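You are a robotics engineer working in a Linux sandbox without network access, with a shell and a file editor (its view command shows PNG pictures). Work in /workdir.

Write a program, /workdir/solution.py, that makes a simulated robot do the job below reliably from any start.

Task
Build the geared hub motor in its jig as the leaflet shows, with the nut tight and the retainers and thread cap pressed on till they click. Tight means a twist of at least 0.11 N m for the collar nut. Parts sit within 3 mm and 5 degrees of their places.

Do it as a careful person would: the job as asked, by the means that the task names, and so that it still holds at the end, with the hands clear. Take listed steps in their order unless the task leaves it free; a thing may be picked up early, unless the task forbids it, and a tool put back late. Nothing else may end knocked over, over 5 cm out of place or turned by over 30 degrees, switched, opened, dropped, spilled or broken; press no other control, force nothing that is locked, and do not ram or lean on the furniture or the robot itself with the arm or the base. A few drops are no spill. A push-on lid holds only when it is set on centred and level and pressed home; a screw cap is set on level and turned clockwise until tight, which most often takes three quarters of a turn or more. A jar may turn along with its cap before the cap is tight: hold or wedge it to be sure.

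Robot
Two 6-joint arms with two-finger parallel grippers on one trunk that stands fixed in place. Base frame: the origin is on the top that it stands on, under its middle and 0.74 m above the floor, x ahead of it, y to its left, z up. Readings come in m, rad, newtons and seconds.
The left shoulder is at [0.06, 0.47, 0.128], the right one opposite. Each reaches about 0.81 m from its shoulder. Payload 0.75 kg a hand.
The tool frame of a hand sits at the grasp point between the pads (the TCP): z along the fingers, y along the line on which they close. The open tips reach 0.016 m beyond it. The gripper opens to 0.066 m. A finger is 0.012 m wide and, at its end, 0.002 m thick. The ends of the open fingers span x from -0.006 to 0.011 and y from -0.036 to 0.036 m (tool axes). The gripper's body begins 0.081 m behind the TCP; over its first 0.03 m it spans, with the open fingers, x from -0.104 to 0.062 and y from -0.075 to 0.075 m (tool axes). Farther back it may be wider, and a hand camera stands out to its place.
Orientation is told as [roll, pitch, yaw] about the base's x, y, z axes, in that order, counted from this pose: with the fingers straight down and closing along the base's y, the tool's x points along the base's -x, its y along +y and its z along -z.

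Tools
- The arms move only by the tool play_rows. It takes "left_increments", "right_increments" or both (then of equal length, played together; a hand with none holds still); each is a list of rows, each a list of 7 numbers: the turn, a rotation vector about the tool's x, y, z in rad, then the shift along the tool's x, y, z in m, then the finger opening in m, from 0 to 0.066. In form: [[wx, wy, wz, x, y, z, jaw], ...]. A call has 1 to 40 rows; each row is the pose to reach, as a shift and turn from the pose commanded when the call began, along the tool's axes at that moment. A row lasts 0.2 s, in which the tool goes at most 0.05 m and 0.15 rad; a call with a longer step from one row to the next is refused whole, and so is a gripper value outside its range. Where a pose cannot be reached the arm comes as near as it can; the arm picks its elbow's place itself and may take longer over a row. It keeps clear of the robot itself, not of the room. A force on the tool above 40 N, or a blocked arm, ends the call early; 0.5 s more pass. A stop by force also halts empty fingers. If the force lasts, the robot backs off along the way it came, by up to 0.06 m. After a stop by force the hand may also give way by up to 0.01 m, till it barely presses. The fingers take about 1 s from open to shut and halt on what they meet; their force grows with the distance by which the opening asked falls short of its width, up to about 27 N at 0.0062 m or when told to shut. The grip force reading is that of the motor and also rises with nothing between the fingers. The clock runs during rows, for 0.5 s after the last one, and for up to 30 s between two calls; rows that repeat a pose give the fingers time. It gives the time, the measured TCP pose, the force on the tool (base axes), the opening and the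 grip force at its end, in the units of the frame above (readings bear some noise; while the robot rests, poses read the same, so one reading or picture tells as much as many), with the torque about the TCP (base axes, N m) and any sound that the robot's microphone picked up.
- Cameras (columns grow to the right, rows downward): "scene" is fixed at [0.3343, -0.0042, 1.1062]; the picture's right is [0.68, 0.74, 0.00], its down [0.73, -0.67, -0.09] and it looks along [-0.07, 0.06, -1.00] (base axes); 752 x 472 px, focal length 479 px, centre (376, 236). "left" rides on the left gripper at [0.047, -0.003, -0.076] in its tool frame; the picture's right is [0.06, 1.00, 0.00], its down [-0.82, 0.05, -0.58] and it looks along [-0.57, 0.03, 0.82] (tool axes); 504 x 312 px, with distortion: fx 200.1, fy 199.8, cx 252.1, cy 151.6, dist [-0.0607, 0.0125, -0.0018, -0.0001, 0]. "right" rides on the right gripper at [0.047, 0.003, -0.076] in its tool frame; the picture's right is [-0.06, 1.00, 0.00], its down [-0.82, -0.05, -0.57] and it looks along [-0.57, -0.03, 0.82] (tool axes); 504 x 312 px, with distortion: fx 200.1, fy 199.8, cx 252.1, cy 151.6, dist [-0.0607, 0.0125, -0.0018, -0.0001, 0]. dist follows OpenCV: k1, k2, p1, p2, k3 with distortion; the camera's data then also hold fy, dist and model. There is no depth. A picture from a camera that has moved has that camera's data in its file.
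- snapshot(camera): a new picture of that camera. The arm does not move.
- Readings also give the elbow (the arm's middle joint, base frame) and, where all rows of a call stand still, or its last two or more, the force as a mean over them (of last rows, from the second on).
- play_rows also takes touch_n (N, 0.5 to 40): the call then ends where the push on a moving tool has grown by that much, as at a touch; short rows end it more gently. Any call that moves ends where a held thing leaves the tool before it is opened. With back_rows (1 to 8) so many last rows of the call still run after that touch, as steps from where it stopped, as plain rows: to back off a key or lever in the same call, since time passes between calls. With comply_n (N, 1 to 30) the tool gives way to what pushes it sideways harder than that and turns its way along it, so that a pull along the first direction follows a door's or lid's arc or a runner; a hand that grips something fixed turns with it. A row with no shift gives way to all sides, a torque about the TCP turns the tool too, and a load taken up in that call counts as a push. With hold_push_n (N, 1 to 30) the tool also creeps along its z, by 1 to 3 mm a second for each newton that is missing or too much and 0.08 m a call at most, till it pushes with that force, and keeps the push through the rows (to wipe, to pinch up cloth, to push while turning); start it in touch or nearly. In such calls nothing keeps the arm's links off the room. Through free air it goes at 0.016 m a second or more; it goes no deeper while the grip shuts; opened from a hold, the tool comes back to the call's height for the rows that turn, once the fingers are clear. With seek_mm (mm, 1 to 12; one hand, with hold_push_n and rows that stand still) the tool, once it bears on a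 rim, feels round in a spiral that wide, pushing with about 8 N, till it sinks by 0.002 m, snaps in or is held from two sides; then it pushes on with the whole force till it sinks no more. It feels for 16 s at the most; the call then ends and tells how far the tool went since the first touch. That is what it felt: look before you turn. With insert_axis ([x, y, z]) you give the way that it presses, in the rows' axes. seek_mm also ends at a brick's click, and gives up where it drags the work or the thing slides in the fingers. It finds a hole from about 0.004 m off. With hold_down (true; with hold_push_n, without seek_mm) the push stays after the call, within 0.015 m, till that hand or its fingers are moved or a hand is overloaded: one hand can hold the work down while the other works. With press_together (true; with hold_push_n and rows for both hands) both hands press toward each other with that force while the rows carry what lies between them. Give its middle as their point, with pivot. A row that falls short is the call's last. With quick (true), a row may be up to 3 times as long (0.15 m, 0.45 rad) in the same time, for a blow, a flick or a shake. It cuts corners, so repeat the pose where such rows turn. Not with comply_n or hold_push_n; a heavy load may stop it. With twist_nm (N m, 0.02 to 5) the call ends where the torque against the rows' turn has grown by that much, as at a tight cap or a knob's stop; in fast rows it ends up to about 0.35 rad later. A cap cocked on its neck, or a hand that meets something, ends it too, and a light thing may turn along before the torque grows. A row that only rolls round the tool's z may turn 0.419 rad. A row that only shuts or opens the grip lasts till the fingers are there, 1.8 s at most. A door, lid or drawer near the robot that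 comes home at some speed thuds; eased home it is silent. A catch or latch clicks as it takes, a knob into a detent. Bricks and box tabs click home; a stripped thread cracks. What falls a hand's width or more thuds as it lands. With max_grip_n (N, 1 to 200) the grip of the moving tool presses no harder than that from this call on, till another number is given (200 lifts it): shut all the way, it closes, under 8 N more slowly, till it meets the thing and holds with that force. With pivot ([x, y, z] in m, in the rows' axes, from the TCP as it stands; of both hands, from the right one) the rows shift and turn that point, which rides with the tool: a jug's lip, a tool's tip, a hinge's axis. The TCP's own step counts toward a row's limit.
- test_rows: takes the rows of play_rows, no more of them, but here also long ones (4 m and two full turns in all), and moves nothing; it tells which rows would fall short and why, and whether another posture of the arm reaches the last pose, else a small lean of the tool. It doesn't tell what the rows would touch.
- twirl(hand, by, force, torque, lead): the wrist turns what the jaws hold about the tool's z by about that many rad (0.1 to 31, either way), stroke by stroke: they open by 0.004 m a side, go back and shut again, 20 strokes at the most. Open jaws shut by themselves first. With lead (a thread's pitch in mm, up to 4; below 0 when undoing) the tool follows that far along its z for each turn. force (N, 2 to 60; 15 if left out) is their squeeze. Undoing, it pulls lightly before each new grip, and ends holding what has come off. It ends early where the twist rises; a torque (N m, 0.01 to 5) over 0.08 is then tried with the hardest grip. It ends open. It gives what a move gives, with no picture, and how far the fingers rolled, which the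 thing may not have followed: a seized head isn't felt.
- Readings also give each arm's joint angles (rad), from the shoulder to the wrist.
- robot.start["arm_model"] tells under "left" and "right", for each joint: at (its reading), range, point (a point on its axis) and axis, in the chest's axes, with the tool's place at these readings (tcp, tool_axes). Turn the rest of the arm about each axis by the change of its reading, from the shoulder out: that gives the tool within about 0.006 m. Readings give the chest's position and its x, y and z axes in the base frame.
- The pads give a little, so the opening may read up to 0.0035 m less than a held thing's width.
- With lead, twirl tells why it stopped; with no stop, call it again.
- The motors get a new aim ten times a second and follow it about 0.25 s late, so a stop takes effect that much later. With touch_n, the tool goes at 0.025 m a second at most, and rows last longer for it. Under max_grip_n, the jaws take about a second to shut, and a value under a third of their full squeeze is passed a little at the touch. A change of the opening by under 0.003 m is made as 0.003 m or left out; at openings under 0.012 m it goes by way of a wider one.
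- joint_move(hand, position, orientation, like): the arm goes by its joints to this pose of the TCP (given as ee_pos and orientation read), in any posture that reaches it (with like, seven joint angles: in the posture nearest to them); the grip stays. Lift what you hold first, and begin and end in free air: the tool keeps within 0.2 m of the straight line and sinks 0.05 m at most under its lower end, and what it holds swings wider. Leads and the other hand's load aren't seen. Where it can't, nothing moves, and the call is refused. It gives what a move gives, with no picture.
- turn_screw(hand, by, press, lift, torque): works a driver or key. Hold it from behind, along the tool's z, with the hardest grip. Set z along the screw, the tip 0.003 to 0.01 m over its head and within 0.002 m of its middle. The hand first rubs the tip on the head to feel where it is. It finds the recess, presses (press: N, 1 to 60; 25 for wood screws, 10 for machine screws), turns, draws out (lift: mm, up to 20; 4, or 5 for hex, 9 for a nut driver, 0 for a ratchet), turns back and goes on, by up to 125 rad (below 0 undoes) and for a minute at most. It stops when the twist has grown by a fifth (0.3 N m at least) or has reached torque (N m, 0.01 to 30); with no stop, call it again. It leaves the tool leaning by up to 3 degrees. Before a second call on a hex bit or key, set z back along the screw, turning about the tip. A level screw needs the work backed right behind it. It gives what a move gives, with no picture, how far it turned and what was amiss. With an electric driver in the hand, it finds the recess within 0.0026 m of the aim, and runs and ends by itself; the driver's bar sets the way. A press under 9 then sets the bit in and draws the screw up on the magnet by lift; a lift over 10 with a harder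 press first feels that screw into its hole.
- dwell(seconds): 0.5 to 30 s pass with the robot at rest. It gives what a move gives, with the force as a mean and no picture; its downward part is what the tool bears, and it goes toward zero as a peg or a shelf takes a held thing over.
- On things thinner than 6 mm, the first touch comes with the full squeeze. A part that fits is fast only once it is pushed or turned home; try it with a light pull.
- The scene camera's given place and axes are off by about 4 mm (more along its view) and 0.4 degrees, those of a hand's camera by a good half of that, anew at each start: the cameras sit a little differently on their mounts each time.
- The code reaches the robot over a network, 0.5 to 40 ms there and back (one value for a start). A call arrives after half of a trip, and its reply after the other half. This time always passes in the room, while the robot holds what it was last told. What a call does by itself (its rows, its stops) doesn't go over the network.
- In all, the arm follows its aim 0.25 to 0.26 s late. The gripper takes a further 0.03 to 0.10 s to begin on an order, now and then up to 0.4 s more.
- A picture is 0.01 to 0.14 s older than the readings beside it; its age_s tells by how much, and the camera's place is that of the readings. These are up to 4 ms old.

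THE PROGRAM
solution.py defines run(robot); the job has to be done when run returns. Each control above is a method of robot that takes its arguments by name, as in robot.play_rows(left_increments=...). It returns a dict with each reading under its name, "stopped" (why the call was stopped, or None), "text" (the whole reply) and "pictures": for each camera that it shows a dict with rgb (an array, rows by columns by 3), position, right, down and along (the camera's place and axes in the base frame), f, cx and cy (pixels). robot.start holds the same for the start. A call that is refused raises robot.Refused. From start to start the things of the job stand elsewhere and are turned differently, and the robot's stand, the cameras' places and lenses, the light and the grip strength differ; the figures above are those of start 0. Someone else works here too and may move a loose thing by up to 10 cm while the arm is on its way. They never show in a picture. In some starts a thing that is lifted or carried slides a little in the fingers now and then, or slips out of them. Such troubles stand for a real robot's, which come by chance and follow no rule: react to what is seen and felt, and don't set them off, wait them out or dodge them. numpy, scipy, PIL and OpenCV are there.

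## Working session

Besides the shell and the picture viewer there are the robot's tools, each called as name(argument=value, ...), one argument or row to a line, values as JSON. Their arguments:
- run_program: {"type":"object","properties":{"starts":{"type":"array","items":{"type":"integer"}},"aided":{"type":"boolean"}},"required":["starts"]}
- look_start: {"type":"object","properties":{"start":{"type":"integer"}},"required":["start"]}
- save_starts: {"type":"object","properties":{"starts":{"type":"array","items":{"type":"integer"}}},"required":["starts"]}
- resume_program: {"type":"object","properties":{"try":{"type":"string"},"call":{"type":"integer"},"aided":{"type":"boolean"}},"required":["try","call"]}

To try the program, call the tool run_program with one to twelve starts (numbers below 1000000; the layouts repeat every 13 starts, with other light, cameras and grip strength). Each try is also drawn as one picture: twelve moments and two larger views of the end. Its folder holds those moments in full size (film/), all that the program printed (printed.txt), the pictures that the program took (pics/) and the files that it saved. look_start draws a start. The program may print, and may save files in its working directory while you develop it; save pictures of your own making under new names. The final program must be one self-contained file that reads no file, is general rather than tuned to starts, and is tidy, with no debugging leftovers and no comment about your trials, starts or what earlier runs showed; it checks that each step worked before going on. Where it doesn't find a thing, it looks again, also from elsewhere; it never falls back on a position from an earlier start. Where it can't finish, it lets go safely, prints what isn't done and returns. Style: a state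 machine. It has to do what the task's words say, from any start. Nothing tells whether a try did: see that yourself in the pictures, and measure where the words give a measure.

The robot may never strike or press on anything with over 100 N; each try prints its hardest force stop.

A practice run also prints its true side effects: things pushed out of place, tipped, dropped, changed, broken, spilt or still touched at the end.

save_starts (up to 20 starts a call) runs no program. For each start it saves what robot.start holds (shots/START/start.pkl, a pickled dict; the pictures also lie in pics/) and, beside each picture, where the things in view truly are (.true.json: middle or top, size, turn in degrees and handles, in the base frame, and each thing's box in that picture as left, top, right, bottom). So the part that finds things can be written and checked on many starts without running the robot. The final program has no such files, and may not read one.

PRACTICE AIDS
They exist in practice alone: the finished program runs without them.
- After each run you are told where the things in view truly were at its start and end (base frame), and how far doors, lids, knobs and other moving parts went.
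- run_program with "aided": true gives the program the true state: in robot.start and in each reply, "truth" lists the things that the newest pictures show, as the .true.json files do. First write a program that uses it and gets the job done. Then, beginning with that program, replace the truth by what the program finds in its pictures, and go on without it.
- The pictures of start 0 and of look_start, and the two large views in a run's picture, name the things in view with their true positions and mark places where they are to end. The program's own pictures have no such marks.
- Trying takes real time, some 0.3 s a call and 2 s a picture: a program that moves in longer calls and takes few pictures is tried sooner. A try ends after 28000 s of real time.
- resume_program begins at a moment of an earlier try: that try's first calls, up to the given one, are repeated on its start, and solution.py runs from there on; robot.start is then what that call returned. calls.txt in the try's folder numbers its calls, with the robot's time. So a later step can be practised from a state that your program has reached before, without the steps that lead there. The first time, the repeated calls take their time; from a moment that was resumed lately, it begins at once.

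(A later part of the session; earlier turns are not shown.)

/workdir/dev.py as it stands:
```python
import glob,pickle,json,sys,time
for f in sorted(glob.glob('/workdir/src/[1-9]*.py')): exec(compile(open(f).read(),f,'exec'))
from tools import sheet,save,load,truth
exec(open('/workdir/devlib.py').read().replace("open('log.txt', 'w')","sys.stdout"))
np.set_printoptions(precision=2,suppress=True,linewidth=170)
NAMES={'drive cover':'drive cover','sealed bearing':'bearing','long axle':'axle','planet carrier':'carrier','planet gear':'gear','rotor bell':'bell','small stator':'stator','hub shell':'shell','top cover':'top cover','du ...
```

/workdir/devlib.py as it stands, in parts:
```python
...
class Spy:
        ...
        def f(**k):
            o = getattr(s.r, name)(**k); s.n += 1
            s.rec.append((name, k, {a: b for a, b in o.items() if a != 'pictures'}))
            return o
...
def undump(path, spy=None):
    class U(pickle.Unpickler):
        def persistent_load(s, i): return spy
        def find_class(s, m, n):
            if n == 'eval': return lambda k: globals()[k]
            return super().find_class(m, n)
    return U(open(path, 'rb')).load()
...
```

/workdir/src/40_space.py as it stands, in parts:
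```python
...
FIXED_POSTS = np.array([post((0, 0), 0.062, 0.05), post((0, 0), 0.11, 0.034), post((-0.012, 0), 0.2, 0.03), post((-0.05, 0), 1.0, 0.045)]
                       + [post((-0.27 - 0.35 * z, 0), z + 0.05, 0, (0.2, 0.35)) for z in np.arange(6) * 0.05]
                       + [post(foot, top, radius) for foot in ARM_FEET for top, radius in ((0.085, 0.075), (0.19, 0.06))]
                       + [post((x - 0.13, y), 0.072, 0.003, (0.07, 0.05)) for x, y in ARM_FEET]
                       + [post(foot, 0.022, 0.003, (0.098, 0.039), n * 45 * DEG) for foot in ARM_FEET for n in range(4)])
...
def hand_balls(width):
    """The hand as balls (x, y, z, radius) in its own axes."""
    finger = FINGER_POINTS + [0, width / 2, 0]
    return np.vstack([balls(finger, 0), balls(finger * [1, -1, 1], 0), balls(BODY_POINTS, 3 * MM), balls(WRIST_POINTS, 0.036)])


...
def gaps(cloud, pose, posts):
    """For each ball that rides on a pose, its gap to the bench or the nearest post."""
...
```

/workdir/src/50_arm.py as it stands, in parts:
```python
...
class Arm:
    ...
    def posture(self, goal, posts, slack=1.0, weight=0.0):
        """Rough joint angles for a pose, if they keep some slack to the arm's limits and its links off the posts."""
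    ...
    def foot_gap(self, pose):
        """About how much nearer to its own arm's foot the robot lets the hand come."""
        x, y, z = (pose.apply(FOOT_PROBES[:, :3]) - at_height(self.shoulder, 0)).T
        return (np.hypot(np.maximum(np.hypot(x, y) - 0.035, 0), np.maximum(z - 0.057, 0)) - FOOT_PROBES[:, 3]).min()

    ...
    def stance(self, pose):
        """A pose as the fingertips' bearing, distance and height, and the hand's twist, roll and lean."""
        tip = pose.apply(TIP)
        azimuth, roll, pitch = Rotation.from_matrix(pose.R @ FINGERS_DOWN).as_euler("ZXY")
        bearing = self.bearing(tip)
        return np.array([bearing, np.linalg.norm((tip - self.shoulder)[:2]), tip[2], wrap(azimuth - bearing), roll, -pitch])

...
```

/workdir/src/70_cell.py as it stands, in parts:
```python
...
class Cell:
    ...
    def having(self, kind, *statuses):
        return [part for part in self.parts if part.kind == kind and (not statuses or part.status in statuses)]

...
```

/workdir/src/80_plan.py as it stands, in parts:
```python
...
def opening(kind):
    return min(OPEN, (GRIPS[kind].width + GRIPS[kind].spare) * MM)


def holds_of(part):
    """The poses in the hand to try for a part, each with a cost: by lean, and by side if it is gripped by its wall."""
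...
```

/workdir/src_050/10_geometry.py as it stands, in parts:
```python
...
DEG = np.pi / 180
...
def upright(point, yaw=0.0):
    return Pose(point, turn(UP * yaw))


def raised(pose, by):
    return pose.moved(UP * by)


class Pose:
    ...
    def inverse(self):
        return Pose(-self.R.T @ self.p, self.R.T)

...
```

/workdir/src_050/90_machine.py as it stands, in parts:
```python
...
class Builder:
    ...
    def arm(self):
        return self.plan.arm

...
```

```bash
cd /workdir; cat src/60_job.py; cat t58.py t30.py
```

```text
# ---------------------------------------------------------------- the job (mm and degrees)

@dataclass(frozen=True)
class Grip:
    """How a kind of part is held."""
    width: float                # between the pads
    height: float               # of the fingertips over the part's underside
    weight: float = 0           # in N
    spare: float = 14           # by which the jaws open further
    leans: tuple = (0, 10, -10, 20, -20, 30, -30, 40, -40)
    offset: float = 0           # of the fingertips from the part's axis
    roll: float = 0
    heel: float = 0             # by which the part sits behind the middle of the fingertips
    lift: float = 40
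    force: float = 200
    squash: float = 0           # share of its width by which it gives between the pads
    facets: int = 15            # the turns at which the jaws can take it
    period: int = 15            # the turns at which it fits its seat
    prod: float = 19            # opening with which the fingertips press on it


GRIPS = {
    "drive cover": Grip(41, 11.5, 1.9, spare=20, prod=36),
    "bearing": Grip(32, 4),
    "axle": Grip(12, 160, 1.6, spare=30, period=90, prod=4),
    "carrier": Grip(16, 24, 4.6, leans=(40, 30, 50, -40, -30), period=120, prod=30),
    "gear": Grip(35, 3, spare=12, leans=(10, 20, 0, 30, -10, 40, -20, -30)),
    "retainer": Grip(14, 3, leans=(10, 20, 0, 30, -10, 40, -20, -30, 50), prod=4),
    "bell": Grip(6, 35, 4.2, spare=16, leans=(-35, -30, -40, 35, 40, 0), offset=42, lift=50, prod=4),
    "stator": Grip(26, 25, 5.8),
    "shell": Grip(14.5, 64.8, 6.4, spare=32, leans=(0, 10, -10), offset=50.4, roll=25, prod=4),
    "top cover": Grip(42, 7.5, 3, spare=20, prod=36),
    "seal": Grip(36, 1.5, force=9, squash=0.025),
    "spacer": Grip(20, 2, prod=16),
    "washer": Grip(30, -1),
    "nut": Grip(20.2, 4, heel=3, facets=60, prod=16),
    "cap": Grip(18, 3, prod=4),
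}


class Fastening(enum.Enum):
    NONE = enum.auto()
    PUSH = enum.auto()
    CLICK = enum.auto()
    THREAD = enum.auto()


@dataclass(frozen=True)
class Step:
    """One part's way onto its base, as heights of its underside."""
    kind: str
    base: str
    entry: float                # where it meets what guides it
    let_go: float               # how far the hand takes it
    started: float              # from where on it may be let go
    seat: float
    fastening: Fastening = Fastening.NONE


AXLE_FOOT, AXLE_TOP, PEG_TOP = 12, 198, 35
THREAD_PITCH = 1.2 * MM
TIGHT = 0.19

STEPS = [
    Step("drive cover", "jig", 44, 40, 42, 40),
    Step("bearing", "drive cover", 58, 54, 56.7, 50, Fastening.PUSH),
    Step("axle", "bearing", 60, AXLE_FOOT, 16, AXLE_FOOT),
    Step("carrier", "axle", AXLE_TOP, 63, 68, 63),
    *[Step("gear", "carrier", 92, 73, 80, 73)] * 3,
    *[Step("retainer", "carrier", 92, 86.5, 88, 84.5, Fastening.CLICK)] * 3,
    Step("bell", "axle", AXLE_TOP, 73, 83, 73),
    Step("stator", "axle", AXLE_TOP, 100.5, 106, 100.5),
    Step("shell", "axle", AXLE_TOP, 56.5, 61, 45.5),
    Step("top cover", "axle", AXLE_TOP, 133.4, 136, 133.4),
    Step("bearing", "axle", AXLE_TOP, 191, 196.8, 139.8, Fastening.PUSH),
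    Step("seal", "axle", AXLE_TOP, 191, 196.8, 149.8, Fastening.PUSH),
    Step("spacer", "axle", AXLE_TOP, 160, 192, 157.9),
    Step("washer", "axle", AXLE_TOP, 174, 192, 172),
    Step("nut", "axle", AXLE_TOP, 183.6, 190, 176.2, Fastening.THREAD),
    Step("cap", "axle", AXLE_TOP, 191.5, 194, 190.2, Fastening.CLICK),
]

# The things to find, large ones first: their number, the turn after which their outline repeats, and their looks on each rest.
STOCK = {
    "jig": (1, 90, [("jig", 0)]),
    "bell": (1, 0, [("bell", 8), ("bell", 0)]),
    "drive cover": (1, 0, [("drive cover", 0)]),
    "top cover": (1, 0, [("top cover", 0)]),
    "carrier": (1, 120, [("carrier", 0)]),
    "stator": (1, 0, [("stator", 0)]),
    "axle": (1, 0, []),
    "shell": (1, 20, [("shell", 0)]),
    "gear": (3, 0, [("gear", 0)]),
    "bearing": (2, 0, [("bearing", 0)]),
    "washer": (1, 0, [("washer on stand", 14), ("washer", 0)]),
    "seal": (1, 0, [("seal", 0)]),
    "nut": (1, 60, [("nut", 0)]),
    "spacer": (1, 0, [("spacer", 0)]),
    "cap": (1, 0, [("cap", 0)]),
    "retainer": (3, 0, [("retainer", 0)]),
}
HOLDER_SPAN, HOLDER_TOP = 0.085, 8


class Status(enum.Enum):
    LOOSE = enum.auto()
    HELD = enum.auto()
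    ASTRAY = enum.auto()
    FITTED = enum.auto()


class Part:
    """A thing whose place is known."""

    def __init__(self, kind, pose):
        self.kind, self.pose, self.home = kind, pose, pose
        self.status = Status.FITTED if kind == "jig" else Status.LOOSE

    @property
    def shape(self):
        return SHAPES[self.kind]

    @property
    def top(self):
        return self.pose.apply(UP * self.shape.height)

    @property
    def stand(self):
        """The part's pose, set upright about the place where it is gripped."""
        rise = UP * GRIPS[self.kind].height * MM
        return upright(self.pose.apply(rise) - rise, yaw_of(self.pose))

    def pins(self):
        return [self.pose @ Pose(at_height(pin * MM, 0)) for pin in PINS] if self.kind == "carrier" else []

    def pin_posts(self):
        return [post(pin.p, pin.p[2] + PIN_TOP * MM, 4 * MM) for pin in self.pins()]

    def posts(self):
        return [post(self.pose.apply(UP * top), self.pose.p[2] + top, radius) for _, radius, _, top in self.shape.tubes] + self.pin_posts()

    def rest_posts(self):
        """The fixed things that belong to a part where it is first found."""
        point, yaw = self.pose.p, yaw_of(self.pose)
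        if self.kind == "jig":
            return [post(point, 0.013, 0.003, (0.073, 0.073), yaw)]
        if self.kind == "axle":
            return [post(point + 0.05 * heading(yaw), 0.008, 0.003, (0.083, 0.029), yaw), post(point, 0.034, 0.003, (0.011, 0.011), yaw),
                    post(point + HOLDER_SPAN * heading(yaw), 0.031, 0.009)]
        if self.kind == "washer" and point[2] > 0.007:
            return [post(point, 0.010, 0.034), post(point, 0.021, 0.006)]
        return []
import sys; sys.argv=['x','']
from dev import *
B=undump('runs/050_start36/ck18.pkl')[0]; arm=B.cell.arms['left']; nut=B.cell.having('nut')[0]; print(nut.pose.p,[(p.kind,(p.pose.p*1e3).round()) for p in B.cell.parts if p.status is Status.LOOSE])
posts=B.cell.posts(nut); seat=B.planner.seats(STEPS[18])[0]
for hold,cost in holds_of(nut):
    out=[]
    for a in range(0,360,60):
        poses=[f@upright((0,0,0),a*DEG)@hold.inverse() for f in (raised(nut.stand,.04),nut.stand)]; st=arm.stance(poses[1]); cloud=hand_balls(opening('nut'))
        g=min(gaps(cloud,p,posts).min() for p in poses); q=[arm.posture(p,posts) is not None for p in poses]
        out.append('tw%4.0f g%3.0f w%3.0f %s m%4.1f'%(st[3]/DEG,g*1e3,arm.foot_gap(poses[1])*1e3,''.join('Y' if x else 'n' for x in q),merit_of(arm,poses,posts,opening('nut'))))
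    print('%3.0f'%(st[5]/DEG),' | '.join(out),'put %.1f'%B.planner.puts(arm,hold,seat).max())
from t28 import *
import dev
def follow(self,path,learn=True): self.q=path[-1].copy(); self.aim=self.q; self.rows_n=getattr(self,'rows_n',0)+len(path)
Arm.follow=follow
Cell.look=lambda self,arm: None
for s in map(int,sys.argv[1:]):
    C,V,H,T=cell_of(s); C.parts,C.rests=undump(f'v/cell{s}.pkl'); [setattr(a,'slack',Slack(a.model)) for a in C.arms.values()]; P=Planner(C); out=[]; t00=time.time()
    for st in STEPS:
        t0=time.time(); pl=P.direct(st); dt=time.time()-t0; note=''
        if pl is None:
            p=C.having(st.kind,Status.LOOSE)[0]; d=P.detour(st,p); note=' DETOUR'
            if d: p.pose=p.home=d.seat.pose@upright((0,0,0),d.spin); pl=P.direct(st)
        if pl is None:
            out.append('%s NONE'%st.kind); p.pose=P.seats(st)[0].pose; p.status=Status.FITTED; continue
        arm,p=pl.arm,pl.part; g=pl.grasp; sn=arm.stance(g)
        try:
            C.make_way_for(arm); arm.jaw=arm.width=opening(st.kind); lift=P.lift(p); stage='reach'
            arm.travel(raised(g,lift).moved(-lift*at_height(g.R[:,2],0)),C.posts()); arm.line(raised(g,lift)); arm.jaw=0; arm.width=GRIPS[st.kind].width*MM
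            arm.load=load_balls(p.shape,pl.hold); w=arm.slack.weight=GRIPS[st.kind].weight; tq=[arm.burden(arm.model.rough_joints(x)[0],w) for x in (g,pl.hand(st.entry*MM+HOVER))]; note+=' T%.1f/%.1f'%tuple(tq) if max(tq)>8.3 and w else ''; p.status=Status.HELD; stage='carry'; arm.travel(pl.hand(st.entry*MM+HOVER),C.posts())
        except Setback as e: note+=' FAIL-'+stage
        arm.line(pl.hand(st.entry*MM+HOVER)); arm.load=NO_LOAD; arm.slack.weight=0; p.status=Status.FITTED; p.pose=pl.seat.pose@upright((0,0,0),pl.spin); tw=arm.stance(arm.pose)[3]
        try:
            stage='sight'; low=st.kind in('drive cover','bearing','carrier','gear','retainer') and st.seat<100
            z=p.top[2] if low else (p.top[2]+.198)/2
            C.sight(at_height(C.parts[0].pose.p,z),.135 if low else .135+max(.198-z,0),arm)
            if st.let_go-st.seat>1.5 and st.kind not in('shell','nut') or st.kind=='cap':
                stage='prod'; top=p.top[2]; p.pose=raised(p.pose,(st.let_go-st.seat)*MM); a,h=P.prod(p,top,max(p.top[2]+.015,(st.entry+12)*MM)); p.pose=raised(p.pose,-(st.let_go-st.seat)*MM)
                note+=' p%s%.0f'%(a.hand[0],a.stance(Pose(p.top)@h.inverse())[5]/DEG); P.barred.clear()
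            if st.kind=='nut': stage='wrench'; note+=' w'+P.wrench(p).hand[0]
        except Setback as e: note+=' FAIL-'+stage
        if pl.merit<1 or 'FAIL' in note or 'DET' in note or ' T' in note or st.kind=='bell' or os.environ.get('ALL'): out.append('%s %s%.0f m%.1f%s'%(st.kind[:4],arm.hand[0],sn[5]/DEG,pl.merit,note))
    print(s,'%.0fs'%(time.time()-t00),'|'.join(out),flush=True)
```

```bash
cd /workdir; cat src/90_machine.py
```

```text
# ---------------------------------------------------------------- the state machine

class State(enum.Enum):
    SURVEY = enum.auto()
    CHOOSE = enum.auto()
    SEARCH = enum.auto()
    REACH = enum.auto()
    GRASP = enum.auto()
    CARRY = enum.auto()
    ALIGN = enum.auto()
    INSERT = enum.auto()
    RELEASE = enum.auto()
    CHECK = enum.auto()
    PRESS = enum.auto()
    TIGHTEN = enum.auto()
    SET_ASIDE = enum.auto()
    REVIEW = enum.auto()
    RECOVER = enum.auto()
    FINISH = enum.auto()


# How often a state may be entered for one step.
PATIENCE = {State.SURVEY: 3, State.SEARCH: 6, State.ALIGN: 36, State.INSERT: 22, State.PRESS: 7, State.TIGHTEN: 4}
USUAL_PATIENCE = 14
# What is tried when a part will not go in: a shift (mm) and a turn (degrees). After each round it is set aside and taken anew.
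NUDGES = [(0, 0, 0), (0, 0, 0), (1.2, 0, 5), (-1.2, 0, -5), (0, 1.2, 10), (0, -1.2, -10),
          (0, 0, 0), (0, 0, 0), (1.7, 1.7, 15), (-1.7, -1.7, -15), (1.7, -1.7, 3), (-1.7, 1.7, -3)]
ROUND = 6
LIGHT_PUSH, FIRM_PUSH, HARD_PUSH = 4.5, 13, 27
SEAT_TOLERANCE, TILT_TOLERANCE, PRESSABLE_TILT = 2.2 * MM, 4 * DEG, 16 * DEG
STROKE = 240 * DEG


class Builder:
    """Takes the steps of the leaflet in their order. Each state is a method that returns the next one."""

    def __init__(self, robot):
        self.robot = robot
        self.cell = Cell(robot)
        self.planner = Planner(self.cell)
        self.state, self.done, self.trouble, self.abandoned = State.SURVEY, 0, None, False
        self.begin_step()

    def begin_step(self):
        self.visits = dict.fromkeys(State, 0)
        self.plan, self.last_seen, self.fastened = None, None, False
        self.searches, self.nudges, self.unseen, self.height = 0, 0, 0, 0.0
        self.planner.barred.clear()
        for arm in self.cell.arms.values():
            arm.sounds.clear()

    def run(self):
        while self.state is not State.FINISH:
            self.visits[self.state] += 1
            if self.visits[self.state] > PATIENCE.get(self.state, USUAL_PATIENCE):
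                self.state = self.give_up()
                continue
            try:
                self.state = getattr(self, self.state.name.lower())()
            except (Setback, self.robot.Refused) as trouble:
                self.state, self.trouble = State.RECOVER, str(trouble)
        self.finish()

    @property
    def step(self):
        return STEPS[self.done]

    @property
    def arm(self):
        return self.plan.arm

    @property
    def part(self):
        return self.plan.part

    @property
    def seat(self):
        return self.plan.seat

    # ---- finding the parts

    def survey(self):
        """Look over the bench from above, then from lower down between the things, and learn the arms' errors on the way."""
        cell = self.cell
        shift = np.array([0.015, 0, 0.01]) * (self.visits[State.SURVEY] - 1)
        views = cell.sweep(HIGH_VIEWS, shift)
        cell.calibrate(views)
        cell.recount(views)
        if not {"axle", "bell", "shell"} & set(cell.missing()):
            views += cell.sweep(LOW_VIEWS, shift)
            cell.calibrate(views)
            cell.recount(views)
        return State.SURVEY if {"jig", "axle", "bell", "shell"} & set(cell.missing()) else State.CHOOSE

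    def choose(self):
        """Plan the next step. A part that lies astray or out of reach first goes to a better place."""
        if self.abandoned or self.done == len(STEPS):
            return State.FINISH
        step = self.step
        if step.kind in self.cell.missing():
            return State.SEARCH
        astray, loose = (self.cell.having(step.kind, status) for status in (Status.ASTRAY, Status.LOOSE))
        self.plan = (None if astray else self.planner.direct(step)) or self.planner.detour(step, (astray + loose)[0])
        if self.plan is None:
            raise Setback(f"no arm can take the {step.kind} to its seat")
        return State.REACH

    def search(self):
        """Look for a missing part: round the place where it was last seen, then all over the bench."""
        cell, point = self.cell, self.last_seen
        self.searches += 1
        if point is not None and self.searches == 1:
            cell.take_stock(cell.sight(at_height(point, 0), 0.27, count=3), point[:2] - 0.16, point[:2] + 0.16)
        else:
            cell.take_stock(cell.sweep(LOW_VIEWS if self.searches % 2 else HIGH_VIEWS, np.array([0.005, 0, 0]) * self.searches))
        return State.CHOOSE

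    def lose_part(self):
        self.trouble = f"the {self.part.kind} was not where it should be"
        self.cell.parts.remove(self.part)
        self.last_seen, self.searches, self.plan = self.part.pose.p, 0, None
        return State.SEARCH

    # ---- taking a part

    def reach(self):
        """Bring the open hand over the part, and see whether it is still there."""
        arm, part, grasp = self.arm, self.part, self.plan.grasp
        self.cell.make_way_for(arm)
        arm.jaw = opening(part.kind)
        arm.travel(grasp.moved(self.planner.lift(part) * (UP - at_height(grasp.R[:, 2], 0))), self.cell.posts())
        fit = self.cell.fit_standing(part, [self.cell.look(arm)])
        if fit.support < LEAST_SUPPORT:
            self.cell.phantoms.append(part.pose.p)
            return self.lose_part()
        part.pose = fit.pose
        if part.status is Status.LOOSE:
            part.home = upright(fit.pose.p, yaw_of(fit.pose))
        if strides(grasp, self.plan.grasp, 5 * MM, 8 * DEG) > 1:
            return State.CHOOSE
        if not arm.may_go(*(self.over(self.plan.grasp, by) for by in np.linspace(self.planner.lift(part), 0, 5))):
            self.planner.barred += [self.plan.grasp] * 2
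            return State.CHOOSE
        return State.GRASP

    def over(self, pose, by):
        """Where the hand goes to from a grip: a part on a peg or in a seat has to rise straight."""
        return self.arm.over(pose, by) if self.part.pose.p[2] < 4 * MM else raised(pose, by)

    def grasp(self):
        arm, part, grip, goal = self.arm, self.part, GRIPS[self.part.kind], self.plan.grasp
        above = self.over(goal, part.shape.height - grip.height * MM + 6 * MM)
        arm.line(above)
        arm.settle(above, across=1.5 * MM, tries=2)
        arm.line(goal, 0.006)
        if arm.pose.p[2] - goal.p[2] > 4.5 * MM:
            raise Setback(f"the fingers met something on their way to the {part.kind}")
        arm.settle(goal, across=1 * MM, height=1 * MM, tries=5)
        arm.grip(0.0, grip.force)
        if not self.holding():
            raise Setback(f"the fingers did not get the {part.kind}")
        view = self.cell.look(arm)
        self.cell.follow([part], [view], standing_freedom(part, 2 * MM))
        hold = (view.pose @ arm.model.fingers).inverse() @ part.pose
        if not grip.offset:
            hold.p[1] -= hold.apply(UP * grip.height * MM)[1]
        lifted, arm.slack.weight = self.over(arm.pose, self.planner.lift(part)), grip.weight
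        arm.line(lifted, 0.008)
        if lifted.p[2] - arm.pose.p[2] > 14 * MM:
            arm.line(goal, 0.008, learn=False)
            raise Setback(f"the {part.kind} would not come free")
        self.plan.hold, part.status = hold, Status.HELD
        return State.CARRY

    def holding(self):
        return self.arm.jaw == 0 and abs(self.arm.width - GRIPS[self.part.kind].width * MM) < 4 * MM

    def carried(self):
        """Where the part is, as far as the hand can tell."""
        return self.arm.pose @ self.plan.hold

    def look_at_hold(self):
        """Measure how the part sits in the fingers."""
        arm, part = self.arm, self.part
        if not self.holding():
            raise Setback(f"the {part.kind} has left the fingers")
        view = self.cell.look(arm)
        hand = view.pose @ arm.model.fingers
        part.pose = hand @ self.plan.hold
        fit = self.cell.fit_held(part, hand, view)
        if fit.support > LEAST_SUPPORT:
            part.pose, self.plan.hold = fit.pose, hand.inverse() @ fit.pose
        arm.load = load_balls(part.shape, self.plan.hold)
        return view

    # ---- fitting a part

    def carry(self):
        self.look_at_hold()
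        if not self.planner.turn_anew(self.plan):
            self.trouble = f"the {self.part.kind} cannot be fitted as it is held"
            return State.SET_ASIDE
        self.height = self.seat.step.entry * MM
        self.arm.travel(self.plan.hand(self.height + HOVER), self.cell.posts(), 0.7)
        return State.ALIGN

    def nudged(self, z):
        x, y, twist = NUDGES[self.nudges % len(NUDGES)]
        return self.plan.hand(z, twist * DEG).moved(np.array([x, y, 0]) * MM)

    def align(self):
        """Bring the part level and centred just over where it has to go in."""
        arm, view = self.arm, self.look_at_hold()
        if self.seat.base.kind == "carrier" and self.nudges:
            self.cell.follow_carrier([view], 0.5)
        if self.seat.miss(self.carried().p) > 6 * MM and self.height < self.seat.step.entry * MM - 1 * MM:
            arm.rise(self.seat.step.entry * MM + HOVER - self.carried().p[2])
            self.height = self.seat.step.entry * MM
        near = self.nudged(self.height + 3.5 * MM)
        if tilt_of(self.seat.pose.inverse() @ self.carried()) > 4 * DEG and self.visits[State.ALIGN] % 3:
            arm.line(raised(near, 6 * MM), 0.005)
            return State.ALIGN
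        arm.line(near, 0.004)
        arm.settle(near, self.plan.hold.p, tries=4)
        return State.INSERT

    def insert(self):
        """Feel the part into its opening with a light push, then take it down more firmly and in longer steps."""
        arm, step, point = self.arm, self.seat.step, self.plan.hold.p
        started = (step.started + 0.1 * (self.nudges % ROUND)) * MM
        firm = min(FIRM_PUSH, GRIPS[step.kind].force / 2)
        for floor, stride, most in ((max(started - 0.8 * MM, self.height - 3 * MM), GENTLE_STRIDE, LIGHT_PUSH),
                                    (self.height - 8 * MM, GENTLE_STRIDE, firm), (0, 8 * MM, firm)):
            arm.feed(self.nudged, point, max(floor, step.let_go * MM), stride, most)
            z = self.carried().p[2]
            if z > floor + 0.8 * MM:
                break
        if z < started:
            return State.RELEASE
        self.trouble = f"the {step.kind} would not go in"
        self.height = min(z, step.entry * MM)
        arm.line(self.nudged(self.height + 9 * MM), 0.004, learn=False)
        return self.try_again(State.ALIGN)

    def try_again(self, state):
        self.nudges += 1
        return state if self.nudges % ROUND else State.SET_ASIDE

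    def release(self):
        arm, part, seat = self.arm, self.part, self.seat
        held = self.carried()
        if seat.step.base == "bench":
            part.pose, part.status = upright(at_height(held.p, seat.pose.p[2]), yaw_of(held)), Status.LOOSE
        else:
            part.pose, part.status = seat.at(held.p[2]) @ upright((0, 0, 0), yaw_of(held) - yaw_of(seat.pose)), Status.FITTED
        self.unseen = 0
        arm.ease()
        arm.unload(opening(part.kind))
        arm.line(self.plan.hand(seat.step.entry * MM + HOVER), 0.012, learn=False)
        return State.CHECK if part.status is Status.FITTED else State.REVIEW

    def look_at_work(self, low, high):
        """Views of the work between two heights; the axle and the carrier are followed in them."""
        cell = self.cell
        middle = at_height(cell.having("jig")[0].pose.p, (low + high) / 2)
        views = cell.sight(middle, 0.135 + high - middle[2], self.arm, 2 + 2 * self.unseen)
        if self.step.kind != "axle":
            cell.follow_axle(views)
        if self.step.base == "carrier":
            cell.follow_carrier(views)
        return views

    def review(self):
        """See anew where the seat is, before a part that was set aside is tried again."""
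        views = self.look_at_work(self.step.entry * MM, self.step.entry * MM)
        if self.step.base not in ("axle", "carrier"):
            self.cell.follow(self.cell.having(self.step.base, Status.FITTED), views, freedom([1 * MM, 1 * MM, 0]))
        return State.CHOOSE

    def check(self):
        """See how the part sits, and what it still needs."""
        step, part, seat = self.step, self.part, self.seat
        self.fastened |= any("snap" in sound for arm in self.cell.arms.values() for sound in arm.sounds)
        secured = self.fastened or step.fastening in (Fastening.NONE, Fastening.PUSH)
        left_at, yaw = max(part.pose.p[2], step.seat * MM), yaw_of(part.pose)
        top = (step.seat * MM if part.kind == "shell" else left_at) + part.shape.height
        axle_next = secured and any(later.base == "axle" for later in STEPS[self.done + 1:][:1])
        views = self.look_at_work(top, max(top, AXLE_TOP * MM * axle_next))
        heights = np.linspace(step.seat * MM, left_at, int((left_at - step.seat * MM) / 0.005 + 1.7))
        fit = self.cell.fit_seated(part, [seat.at(z) @ upright((0, 0, 0), yaw - yaw_of(seat.pose)) for z in heights], views)
        if fit.support < LEAST_SUPPORT:
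            self.unseen += 1
            return State.CHECK if self.unseen < 2 else self.lose_part()
        part.pose, self.trouble = fit.pose, f"the {part.kind} would not go home"
        tilt = tilt_of(fit.pose) - 0.6 * MM / part.shape.radius
        levelled = step.fastening is Fastening.PUSH and self.visits[State.PRESS] < 3
        if not self.fastened and (seat.miss(fit.pose.p) > 4 * MM or tilt > (PRESSABLE_TILT if levelled else TILT_TOLERANCE)):
            part.status = Status.ASTRAY
            return State.CHOOSE
        if step.fastening is Fastening.THREAD and not secured:
            return State.TIGHTEN
        if not secured or fit.pose.p[2] > step.seat * MM + SEAT_TOLERANCE or (levelled and tilt > TILT_TOLERANCE):
            return State.PRESS
        home = at_height(fit.pose.p, step.seat * MM)
        part.pose = Pose(home, fit.pose.R) if part.kind == "axle" else upright(home, yaw_of(fit.pose))
        self.done, self.trouble = self.done + 1, None
        self.begin_step()
        return State.CHOOSE

    def press(self):
        """Push the part home with the fingertips."""
        step, part = self.step, self.part
        top, floor = part.top, step.seat * MM + part.shape.height
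        clear = max(top[2] + 0.015, step.entry * MM + HOVER)
        arm, hold = self.planner.prod(part, floor, clear)

        def track(z):
            return Pose(at_height(top, z)) @ hold.inverse()

        self.plan.arm = arm
        self.cell.make_way_for(arm)
        arm.grip(GRIPS[part.kind].prod * MM)
        arm.travel(track(clear), self.cell.posts())
        self.cell.look(arm)
        arm.line(track(top[2] + 4 * MM), 0.005)
        arm.settle(track(top[2] + 4 * MM), hold.p)
        most = HARD_PUSH + 3 * (self.visits[State.PRESS] > 1)
        arm.feed(track, hold.p, floor, 4 * MM, most, most if step.fastening is Fastening.CLICK else FIRM_PUSH)
        part.pose = raised(part.pose, min(arm.pose.apply(hold.p)[2] - top[2], 0))
        arm.ease()
        arm.line(track(clear), 0.012, learn=False)
        return State.CHECK

    def tighten(self):
        """Turn the nut down stroke by stroke with an upright hand, until the twist says that it is tight."""
        nut, seat = self.part, self.step.seat * MM
        arm = self.plan.arm = self.planner.wrench(nut)
        self.cell.make_way_for(arm)
        arm.jaw = opening("nut")
        azimuth = arm.bearing(nut.top) + STROKE / 2
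        azimuth += wrap(yaw_of(nut.pose) - azimuth, 60 * DEG)
        arm.travel(hand_at(at_height(nut.top, AXLE_TOP * MM + 0.016), attitude(azimuth), NUT_AXIS), self.cell.posts())
        self.cell.follow([nut], [self.cell.look(arm)], freedom([1 * MM, 1 * MM, 0.5 * MM], [0, 0, 12 * DEG]))
        azimuth += wrap(yaw_of(nut.pose) - azimuth, 60 * DEG)
        for stroke in range(13):
            goal = hand_at(nut.pose.p + UP * 5.5 * MM, attitude(azimuth), NUT_AXIS)
            if stroke == 0:
                arm.line(goal, 0.005)
            arm.settle(goal, NUT_AXIS, across=1 * MM, height=1.2 * MM)
            arm.grip(0.0)
            if not self.holding():
                raise Setback("the fingers did not get the nut by its flats")
            turned = self.stroke(nut.pose.p[2] - seat > 3 * MM)
            z = max(seat, nut.pose.p[2] - THREAD_PITCH * turned / (2 * np.pi))
            nut.pose = upright(at_height(nut.pose.p, z), yaw_of(nut.pose) - turned)
            arm.grip(opening("nut"))
            if self.fastened:
                break
            azimuth += wrap(yaw_of(nut.pose) - azimuth, 60 * DEG)
            arm.spin(-turned)
        arm.rise(0.035)
        return State.CHECK

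    def stroke(self, running_free):
        """One clockwise stroke; the steps get shorter as the twist grows."""
        arm, turned, twist = self.arm, 0.0, 0.0
        while turned < STROKE - 1 * DEG or twist > 0.1 and turned < STROKE + 30 * DEG:
            by = (6 if twist > 0.1 else 120 if running_free else 20) * DEG
            arm.spin(by)
            turned, twist = turned + by, arm.torque[2]
            if twist > TIGHT:
                arm.play([arm.aim] * 4)
                if arm.torque[2] > TIGHT - 0.02:
                    self.fastened = True
                    arm.spin(-2 * DEG)
                    break
        return turned

    # ---- when something goes wrong

    def guided(self):
        """Whether the held part is on the way into its seat."""
        point = self.carried().p
        return self.seat.miss(point) < 6 * MM and point[2] < self.seat.step.entry * MM + 2 * HOVER

    def set_aside(self):
        """Take the held part to the bench, which sets it level again."""
        if self.guided():
            self.arm.line(self.plan.hand(self.seat.step.entry * MM + HOVER), 0.008, learn=False)
        self.part.pose = self.carried()
        self.plan = self.planner.detour(self.step, self.part, self.plan) or self.plan
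        return State.CARRY

    def recover(self):
        """Back off, and go on from what the hand has."""
        if self.plan is None:
            return State.CHOOSE if self.cell.having("jig") else State.SURVEY
        arm, part = self.arm, self.part
        if part.status is not Status.HELD:
            if arm.jaw == 0:
                arm.unload(opening(part.kind))
            arm.line(self.over(arm.pose, 0.03), 0.01, learn=False)
            if part.status is Status.FITTED:
                return State.CHECK
            self.planner.barred.append(self.plan.grasp)
            return State.CHOOSE
        part.pose, guided = self.carried(), self.guided()
        if self.holding():
            self.height = min(part.pose.p[2], self.seat.step.entry * MM)
            arm.rise(0.01)
            return self.try_again(State.ALIGN if guided else State.CARRY)
        if guided:
            return State.RELEASE
        arm.unload(opening(part.kind))
        arm.rise(0.02)
        return self.lose_part()

    def give_up(self):
        """End the work; a part that is still held is first taken to the bench."""
        self.trouble = self.trouble or f"too many tries to {self.state.name.lower()}"
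        if self.abandoned or not self.cell.having(self.step.kind, Status.HELD):
            return State.FINISH
        self.abandoned, self.visits = True, dict.fromkeys(State, 0)
        return State.SET_ASIDE

    def let_go(self):
        """Lower the held part until it bears on something, and open the hand."""
        arm, start = self.arm, self.carried()
        arm.feed(lambda z: raised(start, z - start.p[2]) @ self.plan.hold.inverse(), self.plan.hold.p, 0.0, 6 * MM, LIGHT_PUSH)
        self.part.pose, self.part.status = self.carried(), Status.ASTRAY
        arm.ease()
        arm.unload(opening(self.part.kind))
        arm.rise(0.04)

    def finish(self):
        """Clear the hands away, and say what is not done."""
        chores = [functools.partial(self.cell.park, arm) for arm in sorted(self.cell.arms.values(), key=lambda arm: abs(arm.pose.p[1]))]
        for chore in [self.let_go] * any(part.status is Status.HELD for part in self.cell.parts) + chores:
            try:
                chore()
            except (Setback, self.robot.Refused) as trouble:
                print(f"While clearing the hands away, {trouble}.")
        if self.done < len(STEPS):
            print(f"Stopped: {self.trouble}. Not fitted: {', '.join(step.kind for step in STEPS[self.done:])}.")
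        else:
            print("The hub motor is built.")


def run(robot):
    Builder(robot).run()
```

```bash
cd /workdir; cat > t62.py <<'E'
import sys; sys.argv=['x','']
from dev import *
B=undump('runs/050_start36/ck18.pkl')[0]; arm=B.cell.arms['left']; nut=B.cell.having('nut')[0]
posts=B.cell.posts(nut)
for hold,cost in holds_of(nut):
    for a in range(0,360,60):
        poses=[f@upright((0,0,0),a*DEG)@hold.inverse() for f in (raised(nut.stand,.04),nut.stand)]; st=arm.stance(poses[1]); cloud=hand_balls(opening('nut'))
        if arm.foot_gap(poses[1])<-0.015: continue
        g=np.array([[gaps(cloud,p,posts[i:i+1]).min() for i in range(len(posts))] for p in poses]).min(0)
        o=np.argsort(g)[:3]
        print('lean %3.0f tw %4.0f foot %3.0f'%(st[5]/DEG,st[3]/DEG,arm.foot_gap(poses[1])*1e3),[(int(i),round(g[i]*1e3)) for i in o],[arm.posture(p,posts) is not None for p in poses])
print(len(FIXED_POSTS)); print((posts[:18]*1e3).round())
E
python t62.py; cat t60.py | head -30; ls shots/10/pics
```

```text
lean  -0 tw   -6 foot -12 [(10, 2), (0, 4), (2, 4)] [True, True]
lean  10 tw  175 foot  -2 [(11, -23), (0, 3), (2, 3)] [False, False]
lean -10 tw   -6 foot   3 [(5, -11), (6, -2), (0, 5)] [True, True]
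lean  20 tw  175 foot  12 [(11, 1), (5, 2), (2, 3)] [False, False]
lean -20 tw   -6 foot  13 [(5, -24), (6, -13), (7, 5)] [True, True]
lean  30 tw  175 foot  19 [(5, -8), (6, -7), (4, -3)] [False, False]
lean -30 tw   -6 foot  18 [(5, -29), (6, -21), (4, -8)] [True, True]
lean  40 tw  175 foot  23 [(5, -21), (6, -16), (4, -10)] [False, False]
lean  40 tw -126 foot -12 [(0, 2), (1, 2), (2, 2)] [True, True]
lean -40 tw   -6 foot  22 [(5, -44), (4, -34), (6, -26)] [False, False]
lean -40 tw   55 foot -13 [(17, 3), (18, 4), (0, 6)] [True, True]
24
[[   0.    0.   62.   50.    0.    0.    0.]
 [   0.    0.  110.   34.    0.    0.    0.]
 [ -12.    0.  200.   30.    0.    0.    0.]
 [ -50.    0. 1000.   45.    0.    0.    0.]
 [-270.    0.   50.    0.  200.  350.    0.]
 [-288.    0.  100.    0.  200.  350.    0.]
 [-305.    0.  150.    0.  200.  350.    0.]
 [-322.    0.  200.    0.  200.  350.    0.]
 [-340.    0.  250.    0.  200.  350.    0.]
 [-358.    0.  300.    0.  200.  350.    0.]
 [  60.  470.   85.   75.    0.    0.    0.]
 [  60.  470.  190.   60.    0.    0.    0.]
 [  60. -470.   85.   75.    0.    0.    0.]
 [  60. -470.  190.   60.    0.    0.    0.]
 [ -70.  470.   72.    3.   70.   50.    0.]
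 [ -70. -470.   72.    3.   70.   50.    0.]
 [  60.  470.   22.    3.   98.   39.    0.]
 [  60.  470.   22.    3.   98.   39.  785.]]
import sys; sys.argv=['x','']
from dev import *
tiles=[]
for s in (39,40,41,42,30,31,32,33,34,35,36,37,38):
    run=glob.glob('runs/0[45][08]_start%d'%s)[0]; B=undump(run+'/ck00.pkl')[0]
    import json; fs=sorted(glob.glob(run+'/pics/*t.json'))[:40]; ps=np.array([json.load(open(f))['position'] for f in fs])
    g=level_grid((-.22,-.45),(.08,.45),.002,.003); im=np.zeros(g.shape[:2]+(3,),np.uint8); best=np.full(g.shape[:2],9.)
    for v in B.cell.bench.views:
        if v.pose.p[2]<.25: continue
        rgb=cv2.imread(fs[np.linalg.norm(ps-v.read.p,axis=1).argmin()][:-4]+'png'); v.covered=np.zeros(rgb.shape[:2],np.uint8); cover_fingers(v,v.pose@B.cell.arms[v.hand].model.fingers,OPEN)
        d=np.linalg.norm(g-v.pose.p,axis=-1); ok=v.sees(g)&(d<best)&(v.pose.local(g)[...,2]>.05); im[ok]=sample(rgb,v.pixels(g))[ok]; best[ok]=d[ok]
    for x in (-.15,-.1,-.05): im[int((x+.22)/.002),::3]=(0,0,255)
    for y in np.arange(-.4,.41,.1): im[::3,int((y+.45)/.002)]=(0,0,255)
    cv2.putText(im,str(s%13),(2,14),0,.5,(0,255,255),1); tiles.append(im[:150,:450])
tiles+=[tiles[0]*0]*2
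cv2.imwrite('v/a.png',np.vstack([np.hstack(tiles[i:i+3]) for i in range(0,15,3)]))
000_left.json
000_left.png
000_left.true.json
000_right.json
000_right.png
000_right.true.json
000_scene.json
000_scene.png
000_scene.true.json
```

View /workdir/shots/10/pics/000_scene.png

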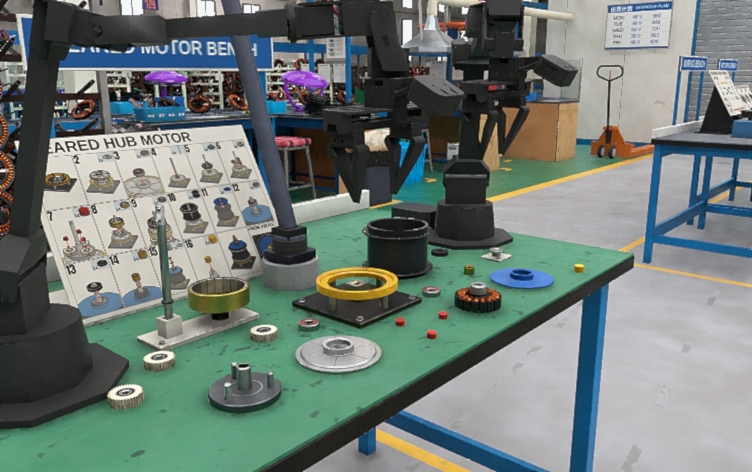

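```bash
cd /workdir; python t60.py; cat src/37_find.py; grep -n "def bench_mask" -A12 src/*.py; grep -n "class View" -A48 src/10_geometry.py src/20_model.py | cut -d- -f3- | head -70
```

```text
# ---------------------------------------------------------------- finding things by their colours

BENCH_COLOUR = np.array([0.61, 1.0, 0.765])
SEARCH_PITCH = 1.5 * MM
TINTS = ("bench", "pale", "dark", "black", "red", "copper", "yellow", "blue")

# For each thing: the height of its top face, and rings (radius, tint) on and around that face; in mm.
LOOKS = {
    "jig": (42, [(28, "black"), (54, "yellow"), (61, "yellow"), (11, "pale")]),
    "shell": (82, [(54, "black"), (59, "black"), (64, "black"), (80, "bench")]),
    "bell": (27, [(17, "yellow"), (26, "yellow"), (35, "yellow")]),
    "drive cover": (8, [(5, "dark"), (26, "pale"), (42, "pale"), (54, "pale"), (63, "bench")]),
    "top cover": (8, [(28, "blue"), (42, "blue"), (53, "blue"), (63, "bench")]),
    "carrier": (8, [(15, "pale"), (26, "pale"), (38, "pale"), (47, "bench")]),
    "stator": (20, [(17, "dark"), (25, "copper"), (30, "copper"), (46, "bench")]),
    "washer on stand": (-6, [(8, "pale"), (15, "pale"), (21, "pale"), (38, "bench")]),
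    "gear": (12, [(2, "dark"), (12, "pale"), (15, "pale"), (23, "bench")]),
    "bearing": (8, [(3, "dark"), (11, "red"), (21, "bench")]),
    "seal": (8, [(9, "black"), (12, "black"), (15, "black"), (24, "bench")]),
    "washer": (4, [(4, "not pale"), (9, "pale"), (13, "pale"), (19, "bench")]),
    "nut": (12, [(2, "dark"), (8, "pale"), (18, "bench")]),
    "spacer": (12, [(2, "dark"), (8, "yellow"), (16, "bench")]),
    "cap": (12, [(2, "not dark"), (2, "yellow"), (6.5, "yellow"), (15, "bench")]),
    "retainer": (8, [(1.5, "red"), (4.5, "red"), (12, "bench")]),
}


def ramp(value, low, high):
    return np.clip((value - low) / (high - low), 0, 1)


def tints_of(view):
    """How much each pixel has of each tint, with the bench top as the reference for light and colour cast."""
    colour = view.smooth() * (BENCH_COLOUR / view.bench_colour).astype(np.float32)
    light = colour.max(-1)
    r, g, b = np.moveaxis(colour / (light[..., None] + 1e-3), -1, 0)
    dark = ramp(light, 0.8, 0.55)
    return np.stack([ramp(g - r, 0.1, 0.25) * ramp(g - b, 0, 0.12),
                     ramp(np.minimum(r, b), 0.68, 0.82) * ramp(g, 0.8, 0.88) * ramp(light, 0.55, 0.8),
                     dark,
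                     dark * ramp(g - r, 0.25, 0.12) * ramp(b, 0.55, 0.75),
                     ramp(r - g, 0.1, 0.28) * ramp(g - b, 0.25, 0.15) * ramp(light, 0.5, 0.8),
                     ramp(r - g, 0.15, 0.35) * ramp(g - b, 0.05, 0.15),
                     ramp(g - b, 0.12, 0.3) * ramp(r - g, -0.18, -0.05) * ramp(r - g, 0.42, 0.32) * ramp(light, 0.4, 0.65),
                     ramp(b - r, 0.25, 0.45) * ramp(b - g, 0.05, 0.2)], -1)


class TintMap:
    """The tints that some views show at each place of a part of the bench, on any level."""

    def __init__(self, views, low=BENCH_LOW, high=BENCH_HIGH):
        self.views, self.low, self.high, self.levels = views, low, high, {}

    def level(self, z):
        if z not in self.levels:
            grid = level_grid(self.low, self.high, SEARCH_PITCH, z * MM).astype(np.float32)
            total, weights = np.zeros(grid.shape[:2] + (len(TINTS),), np.float32), np.zeros(grid.shape[:2], np.float32)
            for view in self.views:
                above = view.pose.p[2] - z * MM
                first, last = (np.clip((view.pose.p[:2] + side * 1.5 * above - self.low) / SEARCH_PITCH, 0, None).astype(int)
                               for side in (-1, 1))
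                window = slice(first[0], last[0]), slice(first[1], last[1])
                points = grid[window]
                if points.size:
                    distance = np.linalg.norm(points - view.pose.p, axis=-1)
                    weight = view.sees(points) * (above / distance) ** 6 * (0.2 / distance) ** 2
                    tints = tints_of(view)
                    total[window] += weight[..., None] * sample(tints, view.pixels(points))
                    weights[window] += weight
            self.levels[z] = total / (weights[..., None] + 1e-9), (weights > 0).astype(np.float32)
        return self.levels[z]

    def likeness(self, look, base):
        """For each place, how well the rings of a thing's look match there, from 0 to 1."""
        top, rings = LOOKS[look]
        tints, seen = self.level(top + base)
        logs = []
        for radius, name in rings:
            tint = tints[..., TINTS.index(name.split()[-1])]
            steps = np.arange(-int(radius / 1.5) - 1, int(radius / 1.5) + 2) * SEARCH_PITCH / MM
            ring = ramp(np.abs(np.hypot(steps[:, None], steps) - radius), 1.5, 0).astype(np.float32)
            share, known = (cv2.filter2D(image, -1, ring / ring.sum(), borderType=cv2.BORDER_CONSTANT)
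                            for image in (seen - tint if name.startswith("not") else tint, seen))
            logs.append(np.log(np.clip(share / np.maximum(known, 0.5), 0.01, 0.8) / 0.8 * (0.9 + 0.1 * share)))
        return np.exp(0.5 * np.min(logs, 0) + 0.5 * np.mean(logs, 0))

    def places(self, look, base, count):
        """The most likely places of a thing that rests at some height, with their likeness."""
        likeness = cv2.GaussianBlur(self.likeness(look, base), (0, 0), 0.8)
        found = []
        for _ in range(count):
            row, column = np.unravel_index(likeness.argmax(), likeness.shape)
            found.append((at_height(self.low + SEARCH_PITCH * np.array([row, column]), base * MM), likeness[row, column]))
            cv2.circle(likeness, (int(column), int(row)), int(LOOKS[look][1][-1][0] / 1.5), 0, -1)
        return found

    def palest_way(self, centre, near, far, z):
        """The heading in which a strip that leads away from a point is palest."""
        angles = np.arange(360) * DEG
        strips = [[centre + distance * heading(angle) + aside * heading(angle + np.pi / 2) for distance in np.linspace(near, far, 12)
                   for aside in (-0.024, -0.018, 0.018, 0.024)] for angle in angles]
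        cells = (np.array(strips)[..., :2] - self.low) / SEARCH_PITCH
        pale = sample(self.level(z)[0][..., TINTS.index("pale")].copy(), cells[..., ::-1]).mean(1)
        return angles[np.argmax(sum(np.roll(pale, n) for n in range(-5, 6)))]
src/20_model.py:117:def bench_mask(rgb):
src/20_model.py-118-    """Pixels that show the green bench top."""
src/20_model.py-119-    red, green, blue = cv2.split(cv2.GaussianBlur(rgb, (0, 0), 1).astype(np.float32) + 1)
src/20_model.py-120-    mask = ((green > 1.1 * red) & (green > 1.03 * blue) & (green > 60)).astype(np.uint8)
src/20_model.py-121-    return cv2.erode(cv2.morphologyEx(mask, cv2.MORPH_CLOSE, np.ones((3, 3))), np.ones((7, 7)))
src/20_model.py-122-
src/20_model.py-123-
src/20_model.py-124-def bench_features(view):
src/20_model.py-125-    """Stains on the bench top: their rays in the view and their descriptors seen from above."""
src/20_model.py-126-    foot = view.pose.p[:2]
src/20_model.py-127-    reach = min(0.36, 2.0 * view.pose.p[2])
src/20_model.py-128-    low, high = np.maximum(foot - reach, BENCH_LOW), np.minimum(foot + reach, BENCH_HIGH)
src/20_model.py-129-    grid = level_grid(low, high, MAP_PITCH, 0.0).astype(np.float32)
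src/10_geometry.py:116:class View:
    """A picture with its lens and the camera's pose (axes: right, down, along)."""

    def __init__(self, picture):
        self.rgb = np.ascontiguousarray(picture["rgb"])
        self.focal = np.array([picture["f"], picture.get("fy", picture["f"])])
        self.centre = np.array([picture["cx"], picture["cy"]])
        self.dist = np.array(picture.get("dist", np.zeros(5)), float)
        self.read = Pose(picture["position"], np.transpose([picture[k] for k in ("right", "down", "along")])).squared()
        self.pose = self.read
        self.covered = np.zeros(self.rgb.shape[:2], np.uint8)

    @functools.lru_cache(6)
    def smooth(self):
        return cv2.GaussianBlur(self.rgb.astype(np.float32), (0, 0), 0.6)

    def gradient(self):
        return np.dstack([cv2.Sobel(self.smooth(), -1, *order, scale=1 / 8) for order in ((1, 0), (0, 1))])

    def bend(self, x, y):
        k1, k2, p1, p2, k3 = self.dist.tolist()
        r2 = np.minimum(x * x + y * y, 3.0)
        gain = 1 + r2 * (k1 + r2 * (k2 + r2 * k3))
        return (x * gain + 2 * p1 * x * y + p2 * (r2 + 2 * x * x),
                y * gain + p1 * (r2 + 2 * y * y) + 2 * p2 * x * y)

    def pixels(self, points):
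        local = self.pose.local(points)
        depth = np.maximum(local[..., 2], 1e-4)
        return np.stack(self.bend(local[..., 0] / depth, local[..., 1] / depth), -1) * self.focal + self.centre

    def rays(self, pixels):
        """Directions of pixels in the camera's own axes, with unit depth."""
        seen = (np.asarray(pixels, float) - self.centre) / self.focal
        flat = seen.copy()
        for _ in range(10):
            flat += seen - np.stack(self.bend(flat[..., 0], flat[..., 1]), -1)
        return np.concatenate([flat, np.ones_like(flat[..., :1])], -1)

    def on_level(self, pixels, z):
        rays = self.rays(pixels) @ self.pose.R.T
        return self.pose.p + rays * ((z - self.pose.p[2]) / rays[..., 2:])

    def sees(self, points, margin=3):
        """Which of the points lie in the picture and clear of the fingers."""
        pixels = np.rint(self.pixels(points)).astype(int)
        inside = np.clip(pixels, margin, np.array(self.covered.shape[::-1]) - 1 - margin)
        return (pixels == inside).all(-1) & (self.covered[inside[..., 1], inside[..., 0]] == 0)
```

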